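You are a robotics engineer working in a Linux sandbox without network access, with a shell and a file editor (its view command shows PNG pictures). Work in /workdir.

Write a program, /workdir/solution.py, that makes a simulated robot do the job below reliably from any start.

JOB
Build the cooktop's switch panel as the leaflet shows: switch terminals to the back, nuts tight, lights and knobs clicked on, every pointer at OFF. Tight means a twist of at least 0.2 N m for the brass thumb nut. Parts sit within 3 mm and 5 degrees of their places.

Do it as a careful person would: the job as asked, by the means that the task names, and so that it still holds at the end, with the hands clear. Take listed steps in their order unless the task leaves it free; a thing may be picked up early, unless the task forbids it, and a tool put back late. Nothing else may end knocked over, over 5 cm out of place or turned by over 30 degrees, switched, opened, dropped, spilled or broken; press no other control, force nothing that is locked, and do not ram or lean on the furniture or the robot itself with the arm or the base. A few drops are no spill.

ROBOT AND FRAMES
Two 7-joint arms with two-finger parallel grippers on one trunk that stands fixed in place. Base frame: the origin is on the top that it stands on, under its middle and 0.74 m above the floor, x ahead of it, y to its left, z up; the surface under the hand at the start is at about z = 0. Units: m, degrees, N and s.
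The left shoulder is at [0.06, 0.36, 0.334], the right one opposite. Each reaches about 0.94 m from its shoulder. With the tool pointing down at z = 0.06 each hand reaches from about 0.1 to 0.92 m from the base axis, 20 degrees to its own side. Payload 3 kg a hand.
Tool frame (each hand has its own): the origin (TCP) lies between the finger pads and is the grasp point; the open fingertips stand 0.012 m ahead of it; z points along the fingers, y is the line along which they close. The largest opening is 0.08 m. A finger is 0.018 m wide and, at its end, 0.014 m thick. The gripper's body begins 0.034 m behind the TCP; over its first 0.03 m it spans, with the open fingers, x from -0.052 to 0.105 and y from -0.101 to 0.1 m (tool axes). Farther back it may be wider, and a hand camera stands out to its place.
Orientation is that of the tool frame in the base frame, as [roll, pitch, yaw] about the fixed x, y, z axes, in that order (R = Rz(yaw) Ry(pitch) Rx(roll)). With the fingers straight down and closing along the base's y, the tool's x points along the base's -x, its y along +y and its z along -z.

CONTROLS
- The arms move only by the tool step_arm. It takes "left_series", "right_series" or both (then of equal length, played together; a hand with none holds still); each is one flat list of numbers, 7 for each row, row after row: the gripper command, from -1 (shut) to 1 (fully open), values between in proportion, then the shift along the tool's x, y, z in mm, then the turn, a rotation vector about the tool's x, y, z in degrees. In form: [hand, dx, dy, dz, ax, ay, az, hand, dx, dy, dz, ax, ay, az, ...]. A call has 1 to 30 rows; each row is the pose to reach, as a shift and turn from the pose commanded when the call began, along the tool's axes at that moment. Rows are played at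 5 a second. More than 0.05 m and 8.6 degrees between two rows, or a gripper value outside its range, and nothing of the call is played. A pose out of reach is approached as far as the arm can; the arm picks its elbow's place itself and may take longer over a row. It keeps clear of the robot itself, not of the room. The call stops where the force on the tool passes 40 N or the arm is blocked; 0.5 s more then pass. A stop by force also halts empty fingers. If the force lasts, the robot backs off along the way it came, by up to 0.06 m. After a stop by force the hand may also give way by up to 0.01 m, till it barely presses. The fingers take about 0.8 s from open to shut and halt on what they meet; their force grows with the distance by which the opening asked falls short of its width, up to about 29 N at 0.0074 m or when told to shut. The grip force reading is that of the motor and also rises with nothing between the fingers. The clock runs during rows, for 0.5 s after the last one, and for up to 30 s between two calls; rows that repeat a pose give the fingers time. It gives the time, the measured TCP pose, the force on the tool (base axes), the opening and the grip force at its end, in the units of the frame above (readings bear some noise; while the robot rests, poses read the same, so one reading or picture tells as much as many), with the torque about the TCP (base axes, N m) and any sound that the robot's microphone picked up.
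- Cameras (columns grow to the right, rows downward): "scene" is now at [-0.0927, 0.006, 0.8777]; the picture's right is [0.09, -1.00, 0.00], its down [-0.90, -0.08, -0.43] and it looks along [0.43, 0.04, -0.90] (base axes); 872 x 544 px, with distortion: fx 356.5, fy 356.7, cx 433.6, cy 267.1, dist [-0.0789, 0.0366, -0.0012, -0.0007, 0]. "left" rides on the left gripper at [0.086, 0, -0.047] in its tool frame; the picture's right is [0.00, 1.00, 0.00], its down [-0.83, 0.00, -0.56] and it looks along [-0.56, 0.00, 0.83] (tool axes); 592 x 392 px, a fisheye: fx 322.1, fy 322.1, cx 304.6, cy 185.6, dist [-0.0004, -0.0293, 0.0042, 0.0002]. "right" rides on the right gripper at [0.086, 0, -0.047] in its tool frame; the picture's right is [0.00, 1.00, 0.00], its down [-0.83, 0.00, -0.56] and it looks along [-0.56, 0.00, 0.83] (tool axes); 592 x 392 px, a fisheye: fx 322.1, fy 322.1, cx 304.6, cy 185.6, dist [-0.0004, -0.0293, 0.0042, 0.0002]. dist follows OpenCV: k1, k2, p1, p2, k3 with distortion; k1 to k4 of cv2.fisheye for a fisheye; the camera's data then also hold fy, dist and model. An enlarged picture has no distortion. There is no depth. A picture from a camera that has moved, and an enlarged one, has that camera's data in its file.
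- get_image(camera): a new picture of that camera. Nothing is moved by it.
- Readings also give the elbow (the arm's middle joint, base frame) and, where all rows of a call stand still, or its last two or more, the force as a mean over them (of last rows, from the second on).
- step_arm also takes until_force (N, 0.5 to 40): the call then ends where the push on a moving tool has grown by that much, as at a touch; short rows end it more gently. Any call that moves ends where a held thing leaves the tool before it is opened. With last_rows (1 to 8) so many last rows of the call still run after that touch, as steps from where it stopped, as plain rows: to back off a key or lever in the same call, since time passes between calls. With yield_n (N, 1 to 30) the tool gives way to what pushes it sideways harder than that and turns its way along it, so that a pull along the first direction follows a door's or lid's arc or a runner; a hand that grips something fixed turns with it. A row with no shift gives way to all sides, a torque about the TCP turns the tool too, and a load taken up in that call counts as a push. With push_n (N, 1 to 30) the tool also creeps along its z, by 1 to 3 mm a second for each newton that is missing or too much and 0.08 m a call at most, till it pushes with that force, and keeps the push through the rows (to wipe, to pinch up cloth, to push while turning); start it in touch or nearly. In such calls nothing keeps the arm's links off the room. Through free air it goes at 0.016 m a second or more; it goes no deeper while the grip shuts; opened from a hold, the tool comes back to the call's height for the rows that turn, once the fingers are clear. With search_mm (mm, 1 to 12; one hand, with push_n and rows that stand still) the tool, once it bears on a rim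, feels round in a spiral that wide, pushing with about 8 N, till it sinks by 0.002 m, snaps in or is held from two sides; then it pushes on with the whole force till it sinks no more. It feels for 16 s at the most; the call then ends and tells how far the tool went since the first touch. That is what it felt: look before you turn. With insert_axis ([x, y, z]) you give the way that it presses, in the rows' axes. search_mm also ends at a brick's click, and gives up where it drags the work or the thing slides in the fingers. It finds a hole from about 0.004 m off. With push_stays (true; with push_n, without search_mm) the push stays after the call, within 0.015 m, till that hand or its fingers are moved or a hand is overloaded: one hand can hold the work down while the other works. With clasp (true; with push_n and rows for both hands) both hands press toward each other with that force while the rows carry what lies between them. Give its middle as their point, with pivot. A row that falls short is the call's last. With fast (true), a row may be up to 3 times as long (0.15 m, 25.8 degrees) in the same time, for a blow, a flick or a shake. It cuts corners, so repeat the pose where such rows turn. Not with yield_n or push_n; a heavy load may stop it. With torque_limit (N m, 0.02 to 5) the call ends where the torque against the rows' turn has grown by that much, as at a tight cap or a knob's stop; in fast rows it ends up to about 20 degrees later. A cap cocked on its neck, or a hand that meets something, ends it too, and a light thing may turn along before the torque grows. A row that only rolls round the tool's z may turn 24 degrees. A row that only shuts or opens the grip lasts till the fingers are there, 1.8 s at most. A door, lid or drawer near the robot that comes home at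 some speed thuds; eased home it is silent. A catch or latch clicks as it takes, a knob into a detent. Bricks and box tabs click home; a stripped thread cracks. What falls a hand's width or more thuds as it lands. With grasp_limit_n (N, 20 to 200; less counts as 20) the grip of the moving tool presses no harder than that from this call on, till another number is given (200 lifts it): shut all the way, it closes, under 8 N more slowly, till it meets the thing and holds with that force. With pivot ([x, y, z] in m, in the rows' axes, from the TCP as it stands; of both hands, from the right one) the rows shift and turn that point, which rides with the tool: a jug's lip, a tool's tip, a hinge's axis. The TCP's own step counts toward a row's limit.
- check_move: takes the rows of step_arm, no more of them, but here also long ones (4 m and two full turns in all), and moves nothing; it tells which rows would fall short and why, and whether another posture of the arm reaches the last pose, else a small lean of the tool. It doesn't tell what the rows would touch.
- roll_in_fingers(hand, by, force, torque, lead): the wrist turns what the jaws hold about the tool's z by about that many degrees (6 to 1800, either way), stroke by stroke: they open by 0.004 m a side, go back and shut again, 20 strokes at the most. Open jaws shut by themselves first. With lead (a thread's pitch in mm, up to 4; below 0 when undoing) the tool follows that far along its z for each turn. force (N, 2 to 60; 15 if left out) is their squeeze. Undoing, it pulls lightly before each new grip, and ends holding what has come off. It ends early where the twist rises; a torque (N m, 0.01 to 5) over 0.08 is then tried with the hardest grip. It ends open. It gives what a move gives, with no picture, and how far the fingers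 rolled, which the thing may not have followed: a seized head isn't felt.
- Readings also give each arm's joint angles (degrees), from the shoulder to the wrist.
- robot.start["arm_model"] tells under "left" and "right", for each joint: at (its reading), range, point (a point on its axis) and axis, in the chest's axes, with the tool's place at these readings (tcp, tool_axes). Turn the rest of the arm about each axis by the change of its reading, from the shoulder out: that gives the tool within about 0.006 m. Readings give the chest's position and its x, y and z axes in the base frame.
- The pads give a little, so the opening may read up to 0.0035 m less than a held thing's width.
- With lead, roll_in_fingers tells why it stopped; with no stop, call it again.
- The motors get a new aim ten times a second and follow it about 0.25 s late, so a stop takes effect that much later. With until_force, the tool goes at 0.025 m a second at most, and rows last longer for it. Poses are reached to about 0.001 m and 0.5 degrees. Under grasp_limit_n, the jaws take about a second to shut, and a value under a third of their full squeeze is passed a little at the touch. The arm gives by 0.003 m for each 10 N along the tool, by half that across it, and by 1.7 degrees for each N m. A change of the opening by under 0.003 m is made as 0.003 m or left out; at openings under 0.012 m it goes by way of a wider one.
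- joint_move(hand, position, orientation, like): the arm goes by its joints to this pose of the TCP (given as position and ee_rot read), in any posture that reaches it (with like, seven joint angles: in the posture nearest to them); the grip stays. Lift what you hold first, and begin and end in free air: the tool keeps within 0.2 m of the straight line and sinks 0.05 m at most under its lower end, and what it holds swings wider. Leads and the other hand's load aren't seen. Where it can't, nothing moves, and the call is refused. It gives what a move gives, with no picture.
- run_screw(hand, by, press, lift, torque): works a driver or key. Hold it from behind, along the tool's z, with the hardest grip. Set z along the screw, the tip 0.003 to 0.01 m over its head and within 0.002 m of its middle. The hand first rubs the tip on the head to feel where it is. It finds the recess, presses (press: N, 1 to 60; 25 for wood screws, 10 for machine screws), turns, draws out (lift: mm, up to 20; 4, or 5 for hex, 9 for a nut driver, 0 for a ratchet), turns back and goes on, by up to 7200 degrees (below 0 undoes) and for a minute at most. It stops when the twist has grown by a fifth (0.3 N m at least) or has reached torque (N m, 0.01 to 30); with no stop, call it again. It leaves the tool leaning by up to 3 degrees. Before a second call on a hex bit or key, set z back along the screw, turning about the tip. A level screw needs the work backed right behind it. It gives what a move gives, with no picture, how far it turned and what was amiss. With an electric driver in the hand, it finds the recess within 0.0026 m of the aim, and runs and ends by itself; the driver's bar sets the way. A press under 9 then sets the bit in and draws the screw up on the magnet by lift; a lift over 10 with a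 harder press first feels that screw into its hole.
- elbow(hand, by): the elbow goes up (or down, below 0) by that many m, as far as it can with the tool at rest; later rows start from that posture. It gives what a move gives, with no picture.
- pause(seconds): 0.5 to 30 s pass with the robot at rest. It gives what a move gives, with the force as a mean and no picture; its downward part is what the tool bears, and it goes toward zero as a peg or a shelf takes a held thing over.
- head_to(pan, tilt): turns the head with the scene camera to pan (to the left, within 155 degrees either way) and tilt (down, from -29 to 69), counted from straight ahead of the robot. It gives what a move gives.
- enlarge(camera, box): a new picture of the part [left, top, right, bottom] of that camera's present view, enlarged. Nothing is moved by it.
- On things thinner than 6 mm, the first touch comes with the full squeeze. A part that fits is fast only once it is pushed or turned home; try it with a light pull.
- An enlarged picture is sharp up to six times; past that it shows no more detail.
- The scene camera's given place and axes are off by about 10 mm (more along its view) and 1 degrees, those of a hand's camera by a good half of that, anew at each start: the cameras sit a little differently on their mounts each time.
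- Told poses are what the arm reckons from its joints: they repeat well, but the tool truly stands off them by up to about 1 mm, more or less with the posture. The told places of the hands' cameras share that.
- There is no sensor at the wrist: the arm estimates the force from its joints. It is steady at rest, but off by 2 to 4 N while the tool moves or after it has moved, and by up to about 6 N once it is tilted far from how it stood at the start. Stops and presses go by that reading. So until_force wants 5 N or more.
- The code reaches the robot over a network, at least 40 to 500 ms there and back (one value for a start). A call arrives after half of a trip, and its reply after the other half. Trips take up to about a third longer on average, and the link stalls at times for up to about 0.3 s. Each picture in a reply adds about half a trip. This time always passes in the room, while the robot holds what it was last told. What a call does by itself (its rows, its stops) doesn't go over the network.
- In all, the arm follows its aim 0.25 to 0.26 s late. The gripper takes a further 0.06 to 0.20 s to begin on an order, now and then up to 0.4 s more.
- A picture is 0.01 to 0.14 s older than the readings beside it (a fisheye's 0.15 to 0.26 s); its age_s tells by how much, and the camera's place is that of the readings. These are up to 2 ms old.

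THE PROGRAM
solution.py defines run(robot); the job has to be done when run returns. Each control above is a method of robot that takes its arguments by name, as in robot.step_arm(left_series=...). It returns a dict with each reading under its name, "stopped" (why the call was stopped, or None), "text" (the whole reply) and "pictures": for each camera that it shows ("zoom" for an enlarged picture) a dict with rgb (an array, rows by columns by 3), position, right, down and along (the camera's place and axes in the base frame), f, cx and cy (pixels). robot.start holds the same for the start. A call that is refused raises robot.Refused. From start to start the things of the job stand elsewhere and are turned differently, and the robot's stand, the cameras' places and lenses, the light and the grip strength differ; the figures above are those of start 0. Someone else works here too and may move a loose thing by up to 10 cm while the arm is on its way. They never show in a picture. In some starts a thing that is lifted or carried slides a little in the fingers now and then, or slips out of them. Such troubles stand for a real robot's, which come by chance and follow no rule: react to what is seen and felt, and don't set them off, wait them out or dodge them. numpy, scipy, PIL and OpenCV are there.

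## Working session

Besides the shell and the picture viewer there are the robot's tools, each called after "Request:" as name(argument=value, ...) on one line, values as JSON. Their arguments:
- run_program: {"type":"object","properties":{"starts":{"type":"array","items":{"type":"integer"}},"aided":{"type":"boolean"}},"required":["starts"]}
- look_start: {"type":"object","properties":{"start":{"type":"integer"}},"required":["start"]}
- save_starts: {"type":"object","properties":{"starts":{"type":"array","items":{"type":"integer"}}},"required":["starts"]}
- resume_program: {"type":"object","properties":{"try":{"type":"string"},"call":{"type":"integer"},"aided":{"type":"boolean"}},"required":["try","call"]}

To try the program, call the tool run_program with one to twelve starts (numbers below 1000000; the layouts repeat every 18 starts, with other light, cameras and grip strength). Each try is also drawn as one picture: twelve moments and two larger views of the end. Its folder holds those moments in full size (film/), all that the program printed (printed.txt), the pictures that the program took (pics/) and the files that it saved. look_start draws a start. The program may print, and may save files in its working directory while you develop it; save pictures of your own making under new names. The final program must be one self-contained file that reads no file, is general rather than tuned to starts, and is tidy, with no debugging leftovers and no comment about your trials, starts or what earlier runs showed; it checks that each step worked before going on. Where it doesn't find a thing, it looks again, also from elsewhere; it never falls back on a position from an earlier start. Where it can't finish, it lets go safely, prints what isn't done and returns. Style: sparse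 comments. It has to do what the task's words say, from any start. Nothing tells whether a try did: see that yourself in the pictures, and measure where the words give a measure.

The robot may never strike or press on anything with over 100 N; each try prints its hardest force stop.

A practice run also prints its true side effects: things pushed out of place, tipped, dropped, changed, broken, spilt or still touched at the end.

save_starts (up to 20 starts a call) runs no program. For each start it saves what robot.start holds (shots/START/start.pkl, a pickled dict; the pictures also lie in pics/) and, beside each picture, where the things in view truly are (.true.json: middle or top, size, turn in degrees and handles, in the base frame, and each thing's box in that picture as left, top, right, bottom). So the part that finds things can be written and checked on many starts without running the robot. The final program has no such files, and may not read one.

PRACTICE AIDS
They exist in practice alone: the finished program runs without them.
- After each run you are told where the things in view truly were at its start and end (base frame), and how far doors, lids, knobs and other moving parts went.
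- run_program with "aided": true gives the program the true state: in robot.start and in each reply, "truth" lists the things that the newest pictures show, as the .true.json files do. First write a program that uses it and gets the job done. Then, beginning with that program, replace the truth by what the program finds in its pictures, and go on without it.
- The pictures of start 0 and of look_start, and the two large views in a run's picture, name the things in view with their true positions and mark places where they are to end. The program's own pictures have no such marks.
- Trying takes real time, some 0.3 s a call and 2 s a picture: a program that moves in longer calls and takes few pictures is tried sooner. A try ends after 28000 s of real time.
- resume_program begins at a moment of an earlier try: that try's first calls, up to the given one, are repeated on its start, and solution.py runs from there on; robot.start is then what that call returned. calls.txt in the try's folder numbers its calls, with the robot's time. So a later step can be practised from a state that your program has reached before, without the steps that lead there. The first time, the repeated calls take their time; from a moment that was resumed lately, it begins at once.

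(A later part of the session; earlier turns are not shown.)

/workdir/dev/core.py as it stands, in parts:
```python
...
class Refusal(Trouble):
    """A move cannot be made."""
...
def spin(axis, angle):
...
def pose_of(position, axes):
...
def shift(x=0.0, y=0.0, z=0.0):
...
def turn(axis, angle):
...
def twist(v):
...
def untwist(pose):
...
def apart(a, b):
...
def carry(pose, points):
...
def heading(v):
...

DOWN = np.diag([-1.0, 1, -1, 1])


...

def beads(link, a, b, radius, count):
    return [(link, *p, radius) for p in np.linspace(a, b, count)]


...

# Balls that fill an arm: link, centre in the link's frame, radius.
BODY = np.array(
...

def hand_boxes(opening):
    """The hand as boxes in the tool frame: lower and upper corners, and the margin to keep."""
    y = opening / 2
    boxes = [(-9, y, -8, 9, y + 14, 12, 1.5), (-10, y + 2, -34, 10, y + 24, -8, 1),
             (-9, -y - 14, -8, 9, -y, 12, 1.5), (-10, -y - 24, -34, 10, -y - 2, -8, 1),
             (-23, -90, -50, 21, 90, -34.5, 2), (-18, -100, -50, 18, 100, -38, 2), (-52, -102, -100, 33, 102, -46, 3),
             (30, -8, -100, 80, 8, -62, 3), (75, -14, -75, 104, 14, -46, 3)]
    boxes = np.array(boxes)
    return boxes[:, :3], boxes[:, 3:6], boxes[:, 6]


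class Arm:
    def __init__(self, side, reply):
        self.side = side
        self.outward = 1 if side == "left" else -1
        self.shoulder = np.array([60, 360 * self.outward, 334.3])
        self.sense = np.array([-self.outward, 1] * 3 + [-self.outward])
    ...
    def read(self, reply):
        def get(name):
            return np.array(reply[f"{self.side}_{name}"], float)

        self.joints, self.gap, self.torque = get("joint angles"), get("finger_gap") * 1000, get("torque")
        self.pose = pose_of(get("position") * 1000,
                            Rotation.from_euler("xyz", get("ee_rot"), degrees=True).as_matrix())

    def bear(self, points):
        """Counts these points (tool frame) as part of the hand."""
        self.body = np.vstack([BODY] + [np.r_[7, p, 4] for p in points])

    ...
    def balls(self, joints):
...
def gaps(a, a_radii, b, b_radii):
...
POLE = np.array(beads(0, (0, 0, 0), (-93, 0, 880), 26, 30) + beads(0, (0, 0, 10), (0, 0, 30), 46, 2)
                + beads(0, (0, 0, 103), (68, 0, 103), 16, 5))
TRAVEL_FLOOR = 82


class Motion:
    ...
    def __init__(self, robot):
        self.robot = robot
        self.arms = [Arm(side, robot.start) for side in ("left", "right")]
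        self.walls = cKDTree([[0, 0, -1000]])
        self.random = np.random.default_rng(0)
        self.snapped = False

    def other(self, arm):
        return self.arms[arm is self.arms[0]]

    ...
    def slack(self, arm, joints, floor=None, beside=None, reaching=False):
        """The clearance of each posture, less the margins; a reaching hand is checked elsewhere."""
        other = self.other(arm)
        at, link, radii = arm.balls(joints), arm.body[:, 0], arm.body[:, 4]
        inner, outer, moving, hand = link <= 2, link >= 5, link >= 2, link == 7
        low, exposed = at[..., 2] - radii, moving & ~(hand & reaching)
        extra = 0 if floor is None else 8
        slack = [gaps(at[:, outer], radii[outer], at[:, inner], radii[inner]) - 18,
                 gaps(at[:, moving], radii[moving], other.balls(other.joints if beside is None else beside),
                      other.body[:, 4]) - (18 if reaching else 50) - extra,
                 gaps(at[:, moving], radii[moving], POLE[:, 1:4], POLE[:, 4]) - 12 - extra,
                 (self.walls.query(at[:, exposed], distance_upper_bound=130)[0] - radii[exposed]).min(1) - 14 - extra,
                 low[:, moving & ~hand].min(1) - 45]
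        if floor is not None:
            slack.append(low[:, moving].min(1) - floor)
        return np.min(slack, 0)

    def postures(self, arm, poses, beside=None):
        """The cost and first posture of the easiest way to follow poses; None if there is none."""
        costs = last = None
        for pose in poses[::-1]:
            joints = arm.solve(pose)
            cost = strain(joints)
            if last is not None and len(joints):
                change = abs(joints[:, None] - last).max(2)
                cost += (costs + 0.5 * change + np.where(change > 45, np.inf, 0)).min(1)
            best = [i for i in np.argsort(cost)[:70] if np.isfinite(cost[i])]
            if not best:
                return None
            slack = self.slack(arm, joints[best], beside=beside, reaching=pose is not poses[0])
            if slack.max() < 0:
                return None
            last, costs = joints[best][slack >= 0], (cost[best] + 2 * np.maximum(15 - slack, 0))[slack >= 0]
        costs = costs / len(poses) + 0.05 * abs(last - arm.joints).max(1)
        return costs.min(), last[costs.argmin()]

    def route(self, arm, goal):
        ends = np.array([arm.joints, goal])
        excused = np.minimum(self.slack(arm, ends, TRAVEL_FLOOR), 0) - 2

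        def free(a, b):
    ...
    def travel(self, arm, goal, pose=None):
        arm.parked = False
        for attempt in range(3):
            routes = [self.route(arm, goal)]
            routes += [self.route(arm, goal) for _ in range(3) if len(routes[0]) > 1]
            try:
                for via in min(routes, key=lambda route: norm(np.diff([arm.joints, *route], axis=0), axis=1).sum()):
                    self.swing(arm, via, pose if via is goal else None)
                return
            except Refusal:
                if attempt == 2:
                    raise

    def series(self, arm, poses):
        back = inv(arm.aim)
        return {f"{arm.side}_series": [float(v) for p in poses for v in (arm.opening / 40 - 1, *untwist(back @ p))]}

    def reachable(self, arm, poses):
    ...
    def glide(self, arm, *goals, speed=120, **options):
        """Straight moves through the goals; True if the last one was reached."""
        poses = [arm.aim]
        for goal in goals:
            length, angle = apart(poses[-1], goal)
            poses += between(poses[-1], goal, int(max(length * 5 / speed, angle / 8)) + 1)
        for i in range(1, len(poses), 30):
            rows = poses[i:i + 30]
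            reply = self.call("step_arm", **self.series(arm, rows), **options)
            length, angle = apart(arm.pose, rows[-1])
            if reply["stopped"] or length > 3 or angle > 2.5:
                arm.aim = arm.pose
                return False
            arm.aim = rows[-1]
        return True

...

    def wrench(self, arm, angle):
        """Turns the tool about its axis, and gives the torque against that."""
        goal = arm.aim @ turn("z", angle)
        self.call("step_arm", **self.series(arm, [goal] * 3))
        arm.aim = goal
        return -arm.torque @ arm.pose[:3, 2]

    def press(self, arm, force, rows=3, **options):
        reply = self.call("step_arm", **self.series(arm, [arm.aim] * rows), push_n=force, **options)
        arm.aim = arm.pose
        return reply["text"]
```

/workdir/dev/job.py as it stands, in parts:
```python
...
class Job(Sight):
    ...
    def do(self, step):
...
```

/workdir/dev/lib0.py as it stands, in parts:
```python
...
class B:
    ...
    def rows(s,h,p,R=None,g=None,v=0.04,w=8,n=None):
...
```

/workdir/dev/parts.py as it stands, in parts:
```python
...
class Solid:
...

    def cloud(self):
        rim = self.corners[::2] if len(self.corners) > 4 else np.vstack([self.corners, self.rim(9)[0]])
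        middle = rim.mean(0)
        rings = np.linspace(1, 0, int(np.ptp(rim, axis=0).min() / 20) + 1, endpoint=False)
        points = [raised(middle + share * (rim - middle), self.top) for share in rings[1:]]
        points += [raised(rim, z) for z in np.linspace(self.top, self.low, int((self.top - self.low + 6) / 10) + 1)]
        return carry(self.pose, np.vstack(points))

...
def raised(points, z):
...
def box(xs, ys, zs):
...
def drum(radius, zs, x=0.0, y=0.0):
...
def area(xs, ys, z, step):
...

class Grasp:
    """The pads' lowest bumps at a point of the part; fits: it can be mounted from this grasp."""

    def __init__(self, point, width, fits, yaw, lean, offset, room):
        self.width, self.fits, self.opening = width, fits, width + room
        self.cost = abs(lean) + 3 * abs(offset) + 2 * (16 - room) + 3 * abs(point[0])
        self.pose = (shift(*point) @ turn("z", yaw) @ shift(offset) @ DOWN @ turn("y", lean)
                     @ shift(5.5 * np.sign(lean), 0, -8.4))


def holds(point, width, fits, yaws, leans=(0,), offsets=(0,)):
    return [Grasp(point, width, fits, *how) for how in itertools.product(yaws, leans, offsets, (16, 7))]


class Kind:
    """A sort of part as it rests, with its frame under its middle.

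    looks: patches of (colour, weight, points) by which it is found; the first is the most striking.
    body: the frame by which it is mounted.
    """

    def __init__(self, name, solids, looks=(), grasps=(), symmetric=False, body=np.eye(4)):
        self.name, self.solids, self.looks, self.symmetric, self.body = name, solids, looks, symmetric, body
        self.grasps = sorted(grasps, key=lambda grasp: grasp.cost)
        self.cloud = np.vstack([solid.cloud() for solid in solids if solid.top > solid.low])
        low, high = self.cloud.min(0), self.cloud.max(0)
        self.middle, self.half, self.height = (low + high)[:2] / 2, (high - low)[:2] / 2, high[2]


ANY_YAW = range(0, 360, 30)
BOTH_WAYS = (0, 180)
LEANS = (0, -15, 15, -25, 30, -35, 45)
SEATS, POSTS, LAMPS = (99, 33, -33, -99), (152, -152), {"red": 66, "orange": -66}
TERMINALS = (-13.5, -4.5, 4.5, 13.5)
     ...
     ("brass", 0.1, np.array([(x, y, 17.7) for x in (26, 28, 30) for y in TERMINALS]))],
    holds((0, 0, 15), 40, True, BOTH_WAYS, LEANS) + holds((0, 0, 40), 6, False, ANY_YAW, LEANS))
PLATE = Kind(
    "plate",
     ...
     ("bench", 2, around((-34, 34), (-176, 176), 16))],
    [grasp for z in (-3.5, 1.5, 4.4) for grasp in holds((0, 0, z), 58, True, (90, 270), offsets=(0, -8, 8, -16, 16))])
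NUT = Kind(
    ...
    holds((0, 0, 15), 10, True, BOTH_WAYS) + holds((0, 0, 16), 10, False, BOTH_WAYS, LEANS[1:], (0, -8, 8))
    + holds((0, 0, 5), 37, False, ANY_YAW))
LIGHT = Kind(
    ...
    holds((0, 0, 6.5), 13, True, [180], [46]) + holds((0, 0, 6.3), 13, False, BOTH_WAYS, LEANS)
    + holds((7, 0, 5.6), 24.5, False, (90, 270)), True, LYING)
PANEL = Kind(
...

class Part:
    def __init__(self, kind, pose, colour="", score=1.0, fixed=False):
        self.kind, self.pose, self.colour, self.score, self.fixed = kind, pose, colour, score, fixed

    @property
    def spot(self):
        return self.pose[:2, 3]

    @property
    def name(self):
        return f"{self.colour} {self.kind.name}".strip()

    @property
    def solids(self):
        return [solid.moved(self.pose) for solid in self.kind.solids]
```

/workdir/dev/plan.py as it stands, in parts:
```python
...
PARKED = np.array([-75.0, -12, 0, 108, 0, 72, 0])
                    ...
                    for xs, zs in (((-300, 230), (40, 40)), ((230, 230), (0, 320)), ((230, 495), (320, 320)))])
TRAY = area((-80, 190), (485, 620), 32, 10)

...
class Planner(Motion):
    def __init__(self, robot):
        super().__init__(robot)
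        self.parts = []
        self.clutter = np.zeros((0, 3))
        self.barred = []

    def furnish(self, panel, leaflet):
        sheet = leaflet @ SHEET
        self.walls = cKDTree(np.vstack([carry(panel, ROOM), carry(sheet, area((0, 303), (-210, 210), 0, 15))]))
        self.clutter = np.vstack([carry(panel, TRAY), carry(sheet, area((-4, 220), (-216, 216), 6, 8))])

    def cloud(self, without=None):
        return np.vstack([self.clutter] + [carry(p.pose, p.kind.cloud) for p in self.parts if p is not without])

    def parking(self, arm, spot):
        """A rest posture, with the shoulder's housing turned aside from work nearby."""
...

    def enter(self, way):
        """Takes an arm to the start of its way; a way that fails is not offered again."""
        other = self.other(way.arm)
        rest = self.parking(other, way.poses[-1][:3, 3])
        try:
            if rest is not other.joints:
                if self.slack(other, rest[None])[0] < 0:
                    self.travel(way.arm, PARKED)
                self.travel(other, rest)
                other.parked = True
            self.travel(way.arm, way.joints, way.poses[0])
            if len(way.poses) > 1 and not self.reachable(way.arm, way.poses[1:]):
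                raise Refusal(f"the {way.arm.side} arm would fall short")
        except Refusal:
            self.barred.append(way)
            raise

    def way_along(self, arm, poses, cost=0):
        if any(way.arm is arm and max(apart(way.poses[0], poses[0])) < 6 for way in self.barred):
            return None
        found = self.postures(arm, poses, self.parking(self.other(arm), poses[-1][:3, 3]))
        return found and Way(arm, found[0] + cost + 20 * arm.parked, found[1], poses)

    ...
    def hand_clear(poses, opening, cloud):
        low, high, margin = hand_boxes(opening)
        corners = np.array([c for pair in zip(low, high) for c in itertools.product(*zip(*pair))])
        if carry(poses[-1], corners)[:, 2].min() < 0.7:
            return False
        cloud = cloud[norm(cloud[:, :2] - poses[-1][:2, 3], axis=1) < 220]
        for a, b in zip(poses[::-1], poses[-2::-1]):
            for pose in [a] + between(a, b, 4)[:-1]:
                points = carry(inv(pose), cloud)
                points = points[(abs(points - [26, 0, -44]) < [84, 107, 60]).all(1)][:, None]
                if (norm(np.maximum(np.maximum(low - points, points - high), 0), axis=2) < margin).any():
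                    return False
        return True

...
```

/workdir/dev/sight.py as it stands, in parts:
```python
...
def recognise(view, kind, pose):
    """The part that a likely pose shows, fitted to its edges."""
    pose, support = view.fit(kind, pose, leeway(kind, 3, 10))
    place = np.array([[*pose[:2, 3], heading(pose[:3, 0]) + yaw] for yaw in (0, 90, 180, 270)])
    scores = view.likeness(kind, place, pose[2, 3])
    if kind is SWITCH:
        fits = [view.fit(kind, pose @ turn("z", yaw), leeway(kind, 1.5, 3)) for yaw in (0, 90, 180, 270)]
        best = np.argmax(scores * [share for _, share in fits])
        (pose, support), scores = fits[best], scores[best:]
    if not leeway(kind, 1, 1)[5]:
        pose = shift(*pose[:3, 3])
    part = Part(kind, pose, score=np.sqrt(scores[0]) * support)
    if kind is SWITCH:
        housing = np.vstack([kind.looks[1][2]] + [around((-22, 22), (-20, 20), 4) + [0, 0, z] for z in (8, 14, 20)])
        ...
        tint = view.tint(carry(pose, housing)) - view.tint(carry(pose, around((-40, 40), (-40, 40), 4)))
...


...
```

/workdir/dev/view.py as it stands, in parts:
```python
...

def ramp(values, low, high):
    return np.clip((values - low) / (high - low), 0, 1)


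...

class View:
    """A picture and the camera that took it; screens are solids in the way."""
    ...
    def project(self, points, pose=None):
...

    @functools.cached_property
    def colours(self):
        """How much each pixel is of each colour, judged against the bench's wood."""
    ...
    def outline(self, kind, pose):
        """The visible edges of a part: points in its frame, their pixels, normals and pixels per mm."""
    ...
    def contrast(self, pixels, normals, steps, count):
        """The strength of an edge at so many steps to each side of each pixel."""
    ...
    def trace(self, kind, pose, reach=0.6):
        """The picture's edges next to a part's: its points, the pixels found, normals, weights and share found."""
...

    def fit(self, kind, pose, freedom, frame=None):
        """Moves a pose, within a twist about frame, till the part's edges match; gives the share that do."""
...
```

```bash
cd /workdir; cp -r dev dev_old4; python - <<'E'
import re
p='dev/core.py';s=open(p).read()
def rep(a,b,n=1):
    global s
    assert s.count(a)>=1,a
    s=s.replace(a,b) if n==0 else s.replace(a,b,n)
rep('''DOWN = np.diag([-1.0, 1, -1, 1])
''','''def tilt(pose):
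    return np.degrees(np.arccos(np.clip(pose[2, 2], -1, 1)))


def ramp(values, low, high):
    return np.clip((values - low) / (high - low), 0, 1)


def best_of(score, centre, spread, count=600, rounds=4, enough=-np.inf):
    """Random search for the highest score, narrowing round by round."""
    random = np.random.default_rng(0)
    for i in range(rounds):
        trials = centre + np.multiply(spread, 0.4 ** i) * random.uniform(-1, 1, (count, len(centre)))
        trials[0] = centre
        values = score(trials)
        centre = trials[values.argmax()]
        if values.max() < enough:
            break
    return centre, values.max()


DOWN = np.diag([-1.0, 1, -1, 1])
''')
rep('''def beads(link, a, b, radius, count):
    return [(link, *p, radius) for p in np.linspace(a, b, count)]
''','''def beads(link, a, b, radius, count, guard=8):
    return [(link, *p, radius, radius + guard) for p in np.linspace(a, b, count)]
''')
a=s.index('# Balls that fill an arm');b=s.index('def hand_boxes')
s=s[:a]+'''# Balls that fill an arm: link, centre in the link's frame, radius, and radius as the robot's own guard sees it.
BODY = np.array(
    beads(0, (0, 0, -310), (0, 0, -200), 76, 4, 20) + beads(0, (-70, -22, -300), (-70, 22, -300), 80, 2)
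    + beads(1, (0, 0, -160), (0, -70, 0), 60, 5)
    + beads(2, (0, 70, 0), (0, 0, 170), 60, 5) + beads(2, (0, 0, 0), (0, 0, 80), 60, 2)
    + beads(3, (-82, 0, -110), (0, 55, 0), 60, 4) + beads(4, (0, -55, 0), (-82, 0, 110), 60, 4)
    + beads(5, (0, 0, -230), (0, 40, -170), 57, 2) + beads(5, (0, 75, -140), (0, 85, -50), 35, 3)
    + beads(5, (0, 30, 0), (0, 70, 0), 55, 2, 2)
    + beads(6, (0, 0, 0), (-88, 0, -30), 55, 3) + beads(6, (-88, 0, 20), (-88, 0, 65), 47, 2)
    + beads(7, (0, -60, -122), (0, 0, -122), 30, 2) + beads(7, (0, -72, -68), (0, 72, -68), 34, 5)
    + beads(7, (-40, -80, -57), (-40, 80, -57), 14, 7, -7) + beads(7, (50, 0, -85), (91, 0, -58), 17, 2)
    + beads(7, (0, -42, 0), (0, 42, 0), 13, 4, 6))


'''+s[b:]
rep('''    return boxes[:, :3], boxes[:, 3:6], boxes[:, 6]
''','''    return boxes[:, :3], boxes[:, 3:6], boxes[:, 6]


def hand_height(pose, opening):
    """How far the hand's lowest corner is over the bench."""
    low, high, _ = hand_boxes(opening)
    return pose[2, 3] + np.minimum(low * pose[2, :3], high * pose[2, :3]).sum(1).min()
''')
rep('''self.joints, self.gap, self.torque = get("joint angles"), get("finger_gap") * 1000, get("torque")''','''self.joints, self.gap = get("joint angles"), get("finger_gap") * 1000''')
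rep("np.r_[7, p, 4] for","np.r_[7, p, 4, 4] for")
rep('''TRAVEL_FLOOR = 82
''','''TRUNK = np.array(beads(0, (0, 0, 0), (0, 0, 300), 8, 12) + beads(0, (0, 0, 334), (0, 0, 334), 40, 1))
TRAVEL_FLOOR = 82
''')
rep('''        self.snapped = False

''','''        self.snapped = False
        self.barred = []

''')
a=s.index("        at, link, radii = arm.balls(joints)");b=s.index("                 (self.walls.query")
s=s[:a]+'''        at, link, radii, guard = arm.balls(joints), arm.body[:, 0], arm.body[:, 4], arm.body[:, 5]
        inner, outer, moving, hand = link <= 2, link >= 5, link >= 2, link == 7
        low, exposed = at[..., 2] - radii, moving & ~(hand & reaching)
        extra = 0 if floor is None else 8
        slack = [gaps(at[:, outer], guard[outer], at[:, inner], guard[inner]) - 2,
                 gaps(at[:, moving], guard[moving], other.balls(other.joints if beside is None else beside),
                      other.body[:, 5]) - (2 if reaching else 22) - extra,
                 gaps(at[:, moving], radii[moving], POLE[:, 1:4], POLE[:, 4]) - 12 - extra,
                 gaps(at[:, moving], guard[moving], TRUNK[:, 1:4], TRUNK[:, 4]) - 2 - extra,
'''+s[b:]
rep('''        costs = costs / len(poses) + 0.05 * abs(last - arm.joints).max(1)
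        return costs.min(), last[costs.argmin()]
''','''        costs = costs / len(poses) + 0.05 * abs(last - arm.joints).max(1)
        for way in self.barred:
            if way.arm is arm and apart(way.poses[-1], poses[-1])[0] < 40:
                alike = abs(last - way.joints) < 15
                costs += 30 * alike[:, :6].all(1) + np.where(alike.all(1), np.inf, 0)
        return (costs.min(), last[costs.argmin()]) if np.isfinite(costs.min()) else None
''')
rep("                if attempt == 2:\n","                if attempt == 2 or (attempt and len(routes) == 1):\n")
rep('''        back = inv(arm.aim)
        return {f"{arm.side}_series": [float(v) for p in poses for v in (arm.opening / 40 - 1, *untwist(back @ p))]}
''','''        rows = np.array([np.r_[arm.opening / 40 - 1, untwist(inv(arm.aim) @ pose)] for pose in poses])
        for last, row in zip(rows[:, 4:], rows[1:, 4:]):
            if norm(row - last) > 200:
                row *= 1 - 360 / norm(row)
        return {f"{arm.side}_series": rows.ravel().tolist()}
''')
rep("int(max(length * 5 / speed, angle / 8)) + 1","int(max(length * 5, angle * 75) / speed) + 1")
a=s.index("    def wrench");b=s.index("    def press")
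s=s[:a]+s[b:]
open(p,'w').write(s)

p='dev/parts.py';s=open(p).read()
rep('''    def cloud(self):
''','''    def vertices(self):
        return carry(self.pose, np.vstack([raised(self.corners, z) for z in (self.low, self.top)]))

    def cloud(self):
''')
a=s.index("class Grasp:");b=s.index("class Kind:")
s=s[:a]+'''class Grasp:
    """The pads' lowest bumps at a pinch: a level frame whose y is the line along which the fingers close.

    fits: the part can be mounted from this grasp.
    """

    def __init__(self, pinch, width, fits, lean, offset, room):
        self.pinch, self.width, self.fits, self.opening = pinch, width, fits, width + room
        self.cost = abs(lean) + 3 * abs(offset) + 2 * (16 - room)
        self.pose = pinch @ shift(offset) @ DOWN @ turn("y", lean) @ shift(5.5 * np.sign(lean), 0, -8.4)


def holds(point, width, fits, yaws, leans=(0,), offsets=(0,)):
    return [Grasp(pinch, width, fits, *how) for pinch in (shift(*point) @ turn("z", yaw) for yaw in yaws)
            for how in itertools.product(leans, offsets, (16, 7))]


'''+s[b:]
rep('''        self.middle, self.half, self.height = (low + high)[:2] / 2, (high - low)[:2] / 2, high[2]
''','''        self.middle, self.half, self.height = (low + high)[:2] / 2, (high - low)[:2] / 2, high[2]
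        self.centre = (low + high) / 2

    def unrest(self, pose):
        """How far a pose is tipped from the way that the part rests on the bench."""
        return abs(tilt(pose @ self.body) - 90 * (self.name == "light"))
''')
rep('''holds((0, 0, 15), 40, True, BOTH_WAYS, LEANS) + holds((0, 0, 40), 6, False, ANY_YAW, LEANS))''',
'''holds((0, 0, 15), 40, True, BOTH_WAYS, LEANS) + holds((0, 0, 40), 6, False, ANY_YAW, LEANS)
    + holds((0, 0, 6), 44, False, ACROSS))''')
rep("BOTH_WAYS = (0, 180)\n","BOTH_WAYS, ACROSS = (0, 180), (90, 270)\n")
rep("(90, 270), offsets","ACROSS, offsets");rep("24.5, False, (90, 270))","24.5, False, ACROSS)")
rep("+ holds((0, 0, 5), 37, False, ANY_YAW))","+ holds((0, 0, 15), 35, False, ACROSS, LEANS) + holds((0, 0, 5), 37, False, ANY_YAW))")
a=s.index("class Part:")
s=s[:a]+'''class Part:
    """fixed: it stays where it is; stray: it lies anyhow, after a fall."""

    def __init__(self, kind, pose, colour="", score=1.0, fixed=False, stray=False):
        self.kind, self.pose, self.colour, self.score, self.fixed, self.stray = kind, pose, colour, score, fixed, stray

    @property
    def spot(self):
        return self.pose[:2, 3]

    @property
    def name(self):
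        return f"{self.colour} {self.kind.name}".strip()

    @property
    def solids(self):
        return [solid.moved(self.pose) for solid in self.kind.solids]

    @property
    def cloud(self):
        return carry(self.pose, self.kind.cloud)

    def grasps(self):
        if not self.stray:
            return self.kind.grasps
        grasps = []
        for pinch, width in {g.pinch.tobytes(): (self.pose @ g.pinch, g.width) for g in self.kind.grasps}.values():
            y = pinch[:3, 1]
            if abs(y[2]) < 0.45:
                x = np.cross(y, (0, 0, 1)) / norm(y[:2])
                for lift, lean, room in itertools.product((0, 3), (0, -15, 15, -25, 30, -35, 45, 55), (16, 8)):
                    level = inv(self.pose) @ pose_of(pinch[:3, 3] + (0, 0, lift), np.c_[x, y, np.cross(x, y)])
                    grasps.append(Grasp(level, width, False, lean, 0, room))
                    grasps[-1].cost += 100 * abs(y[2]) + 5 * lift + 5 * norm((pinch - self.pose)[:2, 3]) / np.sqrt(width)
        return grasps
'''
open(p,'w').write(s)

p='dev/plan.py';s=open(p).read()
rep("        self.barred = []\n\n    def furnish","        self.scenery = []\n\n    def furnish")
rep('''TRAY = area((-80, 190), (485, 620), 32, 10)''','''TRAY = box((-80, 190), (485, 620), (0, 32))''')
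rep('''        self.clutter = np.vstack([carry(panel, TRAY), carry(sheet, area((-4, 220), (-216, 216), 6, 8))])
''','''        self.clutter = np.vstack([TRAY.moved(panel).cloud(), carry(sheet, area((-4, 220), (-216, 216), 6, 8))])
        self.scenery = [TRAY.moved(panel), box((-4, 303), (-214, 214), (-1, 3)).moved(sheet), drum(50, (0, 15)),
                        box((-30, 85), (-22, 22), (0, 120))]
        for arm in self.arms:
            self.scenery += [drum(78, (0, 150), *arm.shoulder[:2]), box((-160, 0), (-100, 100), (0, 90)).moved(
                shift(*arm.shoulder[:2]))]
''')
rep("[carry(p.pose, p.kind.cloud) for p in self.parts if p is not without]","[part.cloud for part in self.parts if part is not without]")
a=s.index("    def enter(self, way):");b=s.index("        found = self.postures")
s=s[:a]+'''    def make_room(self, way):
        other = self.other(way.arm)
        rest = self.parking(other, way.poses[-1][:3, 3])
        if rest is not other.joints:
            if self.slack(other, rest[None])[0] < 0:
                self.travel(way.arm, PARKED)
            self.travel(other, rest)
            other.parked = True

    def enter(self, way):
        """Takes an arm to the start of its way; a way that fails is not offered again."""
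        try:
            self.make_room(way)
            self.travel(way.arm, way.joints, way.poses[0])
            if len(way.poses) > 1 and not self.reachable(way.arm, way.poses[1:]):
                raise Refusal(f"the {way.arm.side} arm would fall short")
        except Refusal:
            self.barred.append(way)
            raise

    def way_along(self, arm, poses, cost=0):
'''+s[b:]
rep('''        corners = np.array([c for pair in zip(low, high) for c in itertools.product(*zip(*pair))])
        if carry(poses[-1], corners)[:, 2].min() < 0.7:
''','''        if hand_height(poses[-1], opening) < 0.7:
''')
s+='''
    def detour(self, arm, start, end, radius):
        """The corners of a line across the bench that keeps off the things on it and within easy reach."""
        things = cKDTree(self.cloud()[:, :2])

        def corners(vias):
            return np.stack(np.broadcast_arrays(start, vias[..., :2], vias[..., 2:], end), -2)

        def score(vias):
            legs = np.diff(corners(vias), axis=1)
            points = corners(vias)[:, :3, None] + np.linspace(0.03, 0.97, 16)[:, None] * legs[:, :, None]
            own, other = (norm(points - a.shoulder[:2], axis=-1) for a in (arm, self.other(arm)))
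            awkward = ramp(abs(own - 540), 220, 270) + ramp(np.minimum(other - 50, norm(points, axis=-1)), 210, 150)
            risk = ramp(things.query(points)[0], radius + 30, radius - 10) + 2 * awkward
            return -(norm(legs, axis=2) * (1 + 6 * risk.mean(2))).sum(1)

        return corners(best_of(score, np.r_[2 * start + end, start + 2 * end] / 3, 220, 400)[0])

    def skim(self, arm, corners, end, yaw):
        """Poses along a line, with the tool turning to its end pose, just clear of what stands below."""
        lengths = np.r_[0, np.cumsum(norm(np.diff(corners, axis=0), axis=1) + 1e-6)]
        lean = untwist(inv(arm.aim) @ turn("z", -yaw) @ end) * [0, 0, 0, 1, 1, 1]
        shares = np.linspace(0, 1, int(max(lengths[-1] / 16, np.hypot(yaw, norm(lean)) / 6)) + 2)
        spots = np.stack([np.interp(shares * lengths[-1], lengths, c) for c in corners.T], 1)
        poses = [pose_of((*spot, 0), spin("z", share * yaw) @ (arm.aim @ twist(share * lean))[:3, :3])
                 for spot, share in zip(spots, shares)]
        hand, cloud = arm.body[arm.body[:, 0] == 7], self.cloud()
        floor = max([part.cloud[:, 2].max() for part in self.parts if not part.fixed] + [20])
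        cloud, heights = cloud[cloud[:, 2] > floor], []
        for pose in poses:
            at = carry(pose, hand[:, 1:4])
            below = norm(at[:, None, :2] - cloud[:, :2], axis=2) < hand[:, 4:5] + 10
            heights.append((np.where(below, cloud[:, 2], floor).max(1) + hand[:, 4] + 8 - at[:, 2]).max())
        heights[0], heights[-1] = max(heights[0], arm.aim[2, 3]), max(heights[-1], end[2, 3])
        heights = (heights - lengths[-1] * abs(shares[:, None] - shares)).max(1)
        return [shift(z=height) @ pose for height, pose in zip(heights, poses)]

    def low_line(self, way, radius):
        """Poses that take a load low and level to the lower part of its way; None if the arm cannot follow any."""
        arm, end = way.arm, way.poses[1]
        yaw = (heading(end[:3, 1]) - heading(arm.aim[:3, 1]) + 180) % 360 - 180
        ends = np.array([arm.aim[:2, 3], end[:2, 3]])
        for corners, yaw in itertools.product((self.detour(arm, *ends, radius), ends), (yaw, yaw - 360 * np.sign(yaw))):
            line = self.skim(arm, corners, end, yaw)
            probes = line[:-1:len(line) // 22 + 1] + line[-1:]
            if (max(pose[2, 3] for pose in line) < max(arm.aim[2, 3], way.poses[0][2, 3]) + 30
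                    and self.hand_clear([line[-1], end], arm.gap, self.cloud())
                    and self.reachable(arm, probes + way.poses[1:] + way.poses[1::-1])):
                return line
        return None
'''
open(p,'w').write(s)

p='dev/view.py';s=open(p).read()
a=s.index("def ramp");b=s.index("class View:")
s=s[:a]+s[b:]
rep('''    @functools.cached_property
    def colours''','''    def silhouette(self, solids):
        mask = np.zeros(self.size[::-1], np.uint8)
        for points in (solid.vertices() for solid in solids):
            if (carry(inv(self.pose), points)[:, 2] > 10).all():
                cv2.fillConvexPoly(mask, cv2.convexHull(self.project(points).astype(np.int32)), 1)
        return cv2.dilate(mask, np.ones((9, 9))) > 0

    @functools.cached_property
    def colours''')
a=s.index("    def fit(self")
s=s[:a]+'''    def profiles(self, kind, pose, nudged, spread):
        """A function that tells how much edge the outline meets after small moves; nudged: the poses after 0.01."""
        points, pixels, normals, scale = self.outline(kind, pose)
        if len(points) < 12:
            return lambda trials: np.zeros((len(trials), 1))
        rates = np.array([((self.project(carry(p, points)) - pixels) * normals).sum(1) * 100 for p in nudged])
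        steps = np.maximum(scale * 0.12, 0.5)
        count = int(min(np.max(abs(rates).sum(0) * spread / steps), 150)) + 8
        strength = self.contrast(pixels, normals, steps, count)
        strength = cv2.GaussianBlur(strength / (strength + 12), (0, 1), 1 + count / 20)
        return lambda trials: strength[np.arange(len(points)),
                                       np.clip(np.round(trials @ rates / steps).astype(int) + count, 0, 2 * count)]


def fit(views, kind, pose, freedom, frame=None):
    """Moves a pose, within a twist about frame, till the part's edges match; gives the share that do."""
    freedom = np.array(freedom, float)
    frame = pose if frame is None else frame

    def moved(v):
        return frame @ twist(v * freedom) @ inv(frame) @ pose

    def misfit(v):
        return np.concatenate([0.3 * v] + [view.misfit(traced, moved(v)) for view, traced in zip(views, traces)])

    v = np.zeros(6)
    for spread in (1, 0.3):
        profiles = [view.profiles(kind, moved(v), [moved(v + 0.01 * e) for e in np.eye(6)], spread) for view in views]
        v = v + best_of(lambda trials: sum(profile(trials).mean(1) for profile in profiles), np.zeros(6),
                        spread * (freedom > 0), 2500)[0]
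    for _ in range(2):
        traces = [view.trace(kind, moved(v)) for view in views]
        v = least_squares(misfit, v, loss="cauchy", f_scale=0.3).x
    return moved(v), np.mean([view.trace(kind, moved(v))[4] for view in views])
'''
open(p,'w').write(s)
for p in ('dev/sight.py','dev/job.py'):
    s=open(p).read();s=s.replace('view.fit(','fit([view], ');open(p,'w').write(s)
E
grep -h SEATED runs/032*/log.txt | sed -E 's/.*SEATED //; s/ +/ /g; s/true-est.*//; s/(brown|white|red|orange) //' | awk '{printf "%s %s %s %s %s | ", $1,$2,$3,$4,$5} END{print ""}' | fold -w 220
```

```text
switch 0.62 [ 0.25 -1.22 | switch 0.58 [-0.6 -0.18 0. | switch 0.59 [ 0.31 -1.09 | switch 0.68 [-0.35 0.13 0. | plate 0.88 [ 0.1 0.64 | nut 0.85 [-0.16 -0.06 0. | nut 0.86 [ 0.47 0.42 | light 0.59 [-0.14 0.19 0. | light 
0.56 [ 0.58 -0.33 | ring 0.49 [-0.77 0.71 0. | ring 0.54 [ 1.57 -0.89 | ring 0.61 [-1.46 0.58 0. | ring 0.49 [ 0.44 1.22 | knob 0.67 [ 0.6 0.43 | knob 0.73 [ 0.64 0.22 | knob 0.76 [ 0.3 0.39 | switch 0.78 [-1.58 1.23 0. 
| switch 0.58 [ 0.32 -0.18 | switch 0.63 [-0.07 -0.56 0. | switch 0.65 [-0.3 -0.25 0. | plate 0.86 [ 0.91 0.79 | nut 0.89 [-0.52 0.1 0. | switch 0.67 [ 0.6 -0.12 | switch 0.61 [ 0.24 -0.16 | switch 0.64 [-0.16 0.05 0. | 
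switch 0.60 [0.67 0.02 0. | plate 0.86 [-0.51 -0.18 0. | switch 0.63 [ 0.09 0.24 | switch 0.63 [-0.56 0.07 0. | switch 0.65 [ 0.31 -0.06 | switch 0.64 [ 0.21 -0.98 | plate 0.81 [0.53 0.67 0. | nut 0.82 [ 0.11 0.12 | nut 
0.91 [ 0.3 -0.3 | light 0.65 [ 0.66 0.65 | light 0.59 [1.41 0.22 0. | ring 0.60 [-0.85 0.85 0. | ring 0.64 [ 0.57 -0.46 | ring 0.60 [ 0.78 -0.46 | 
```

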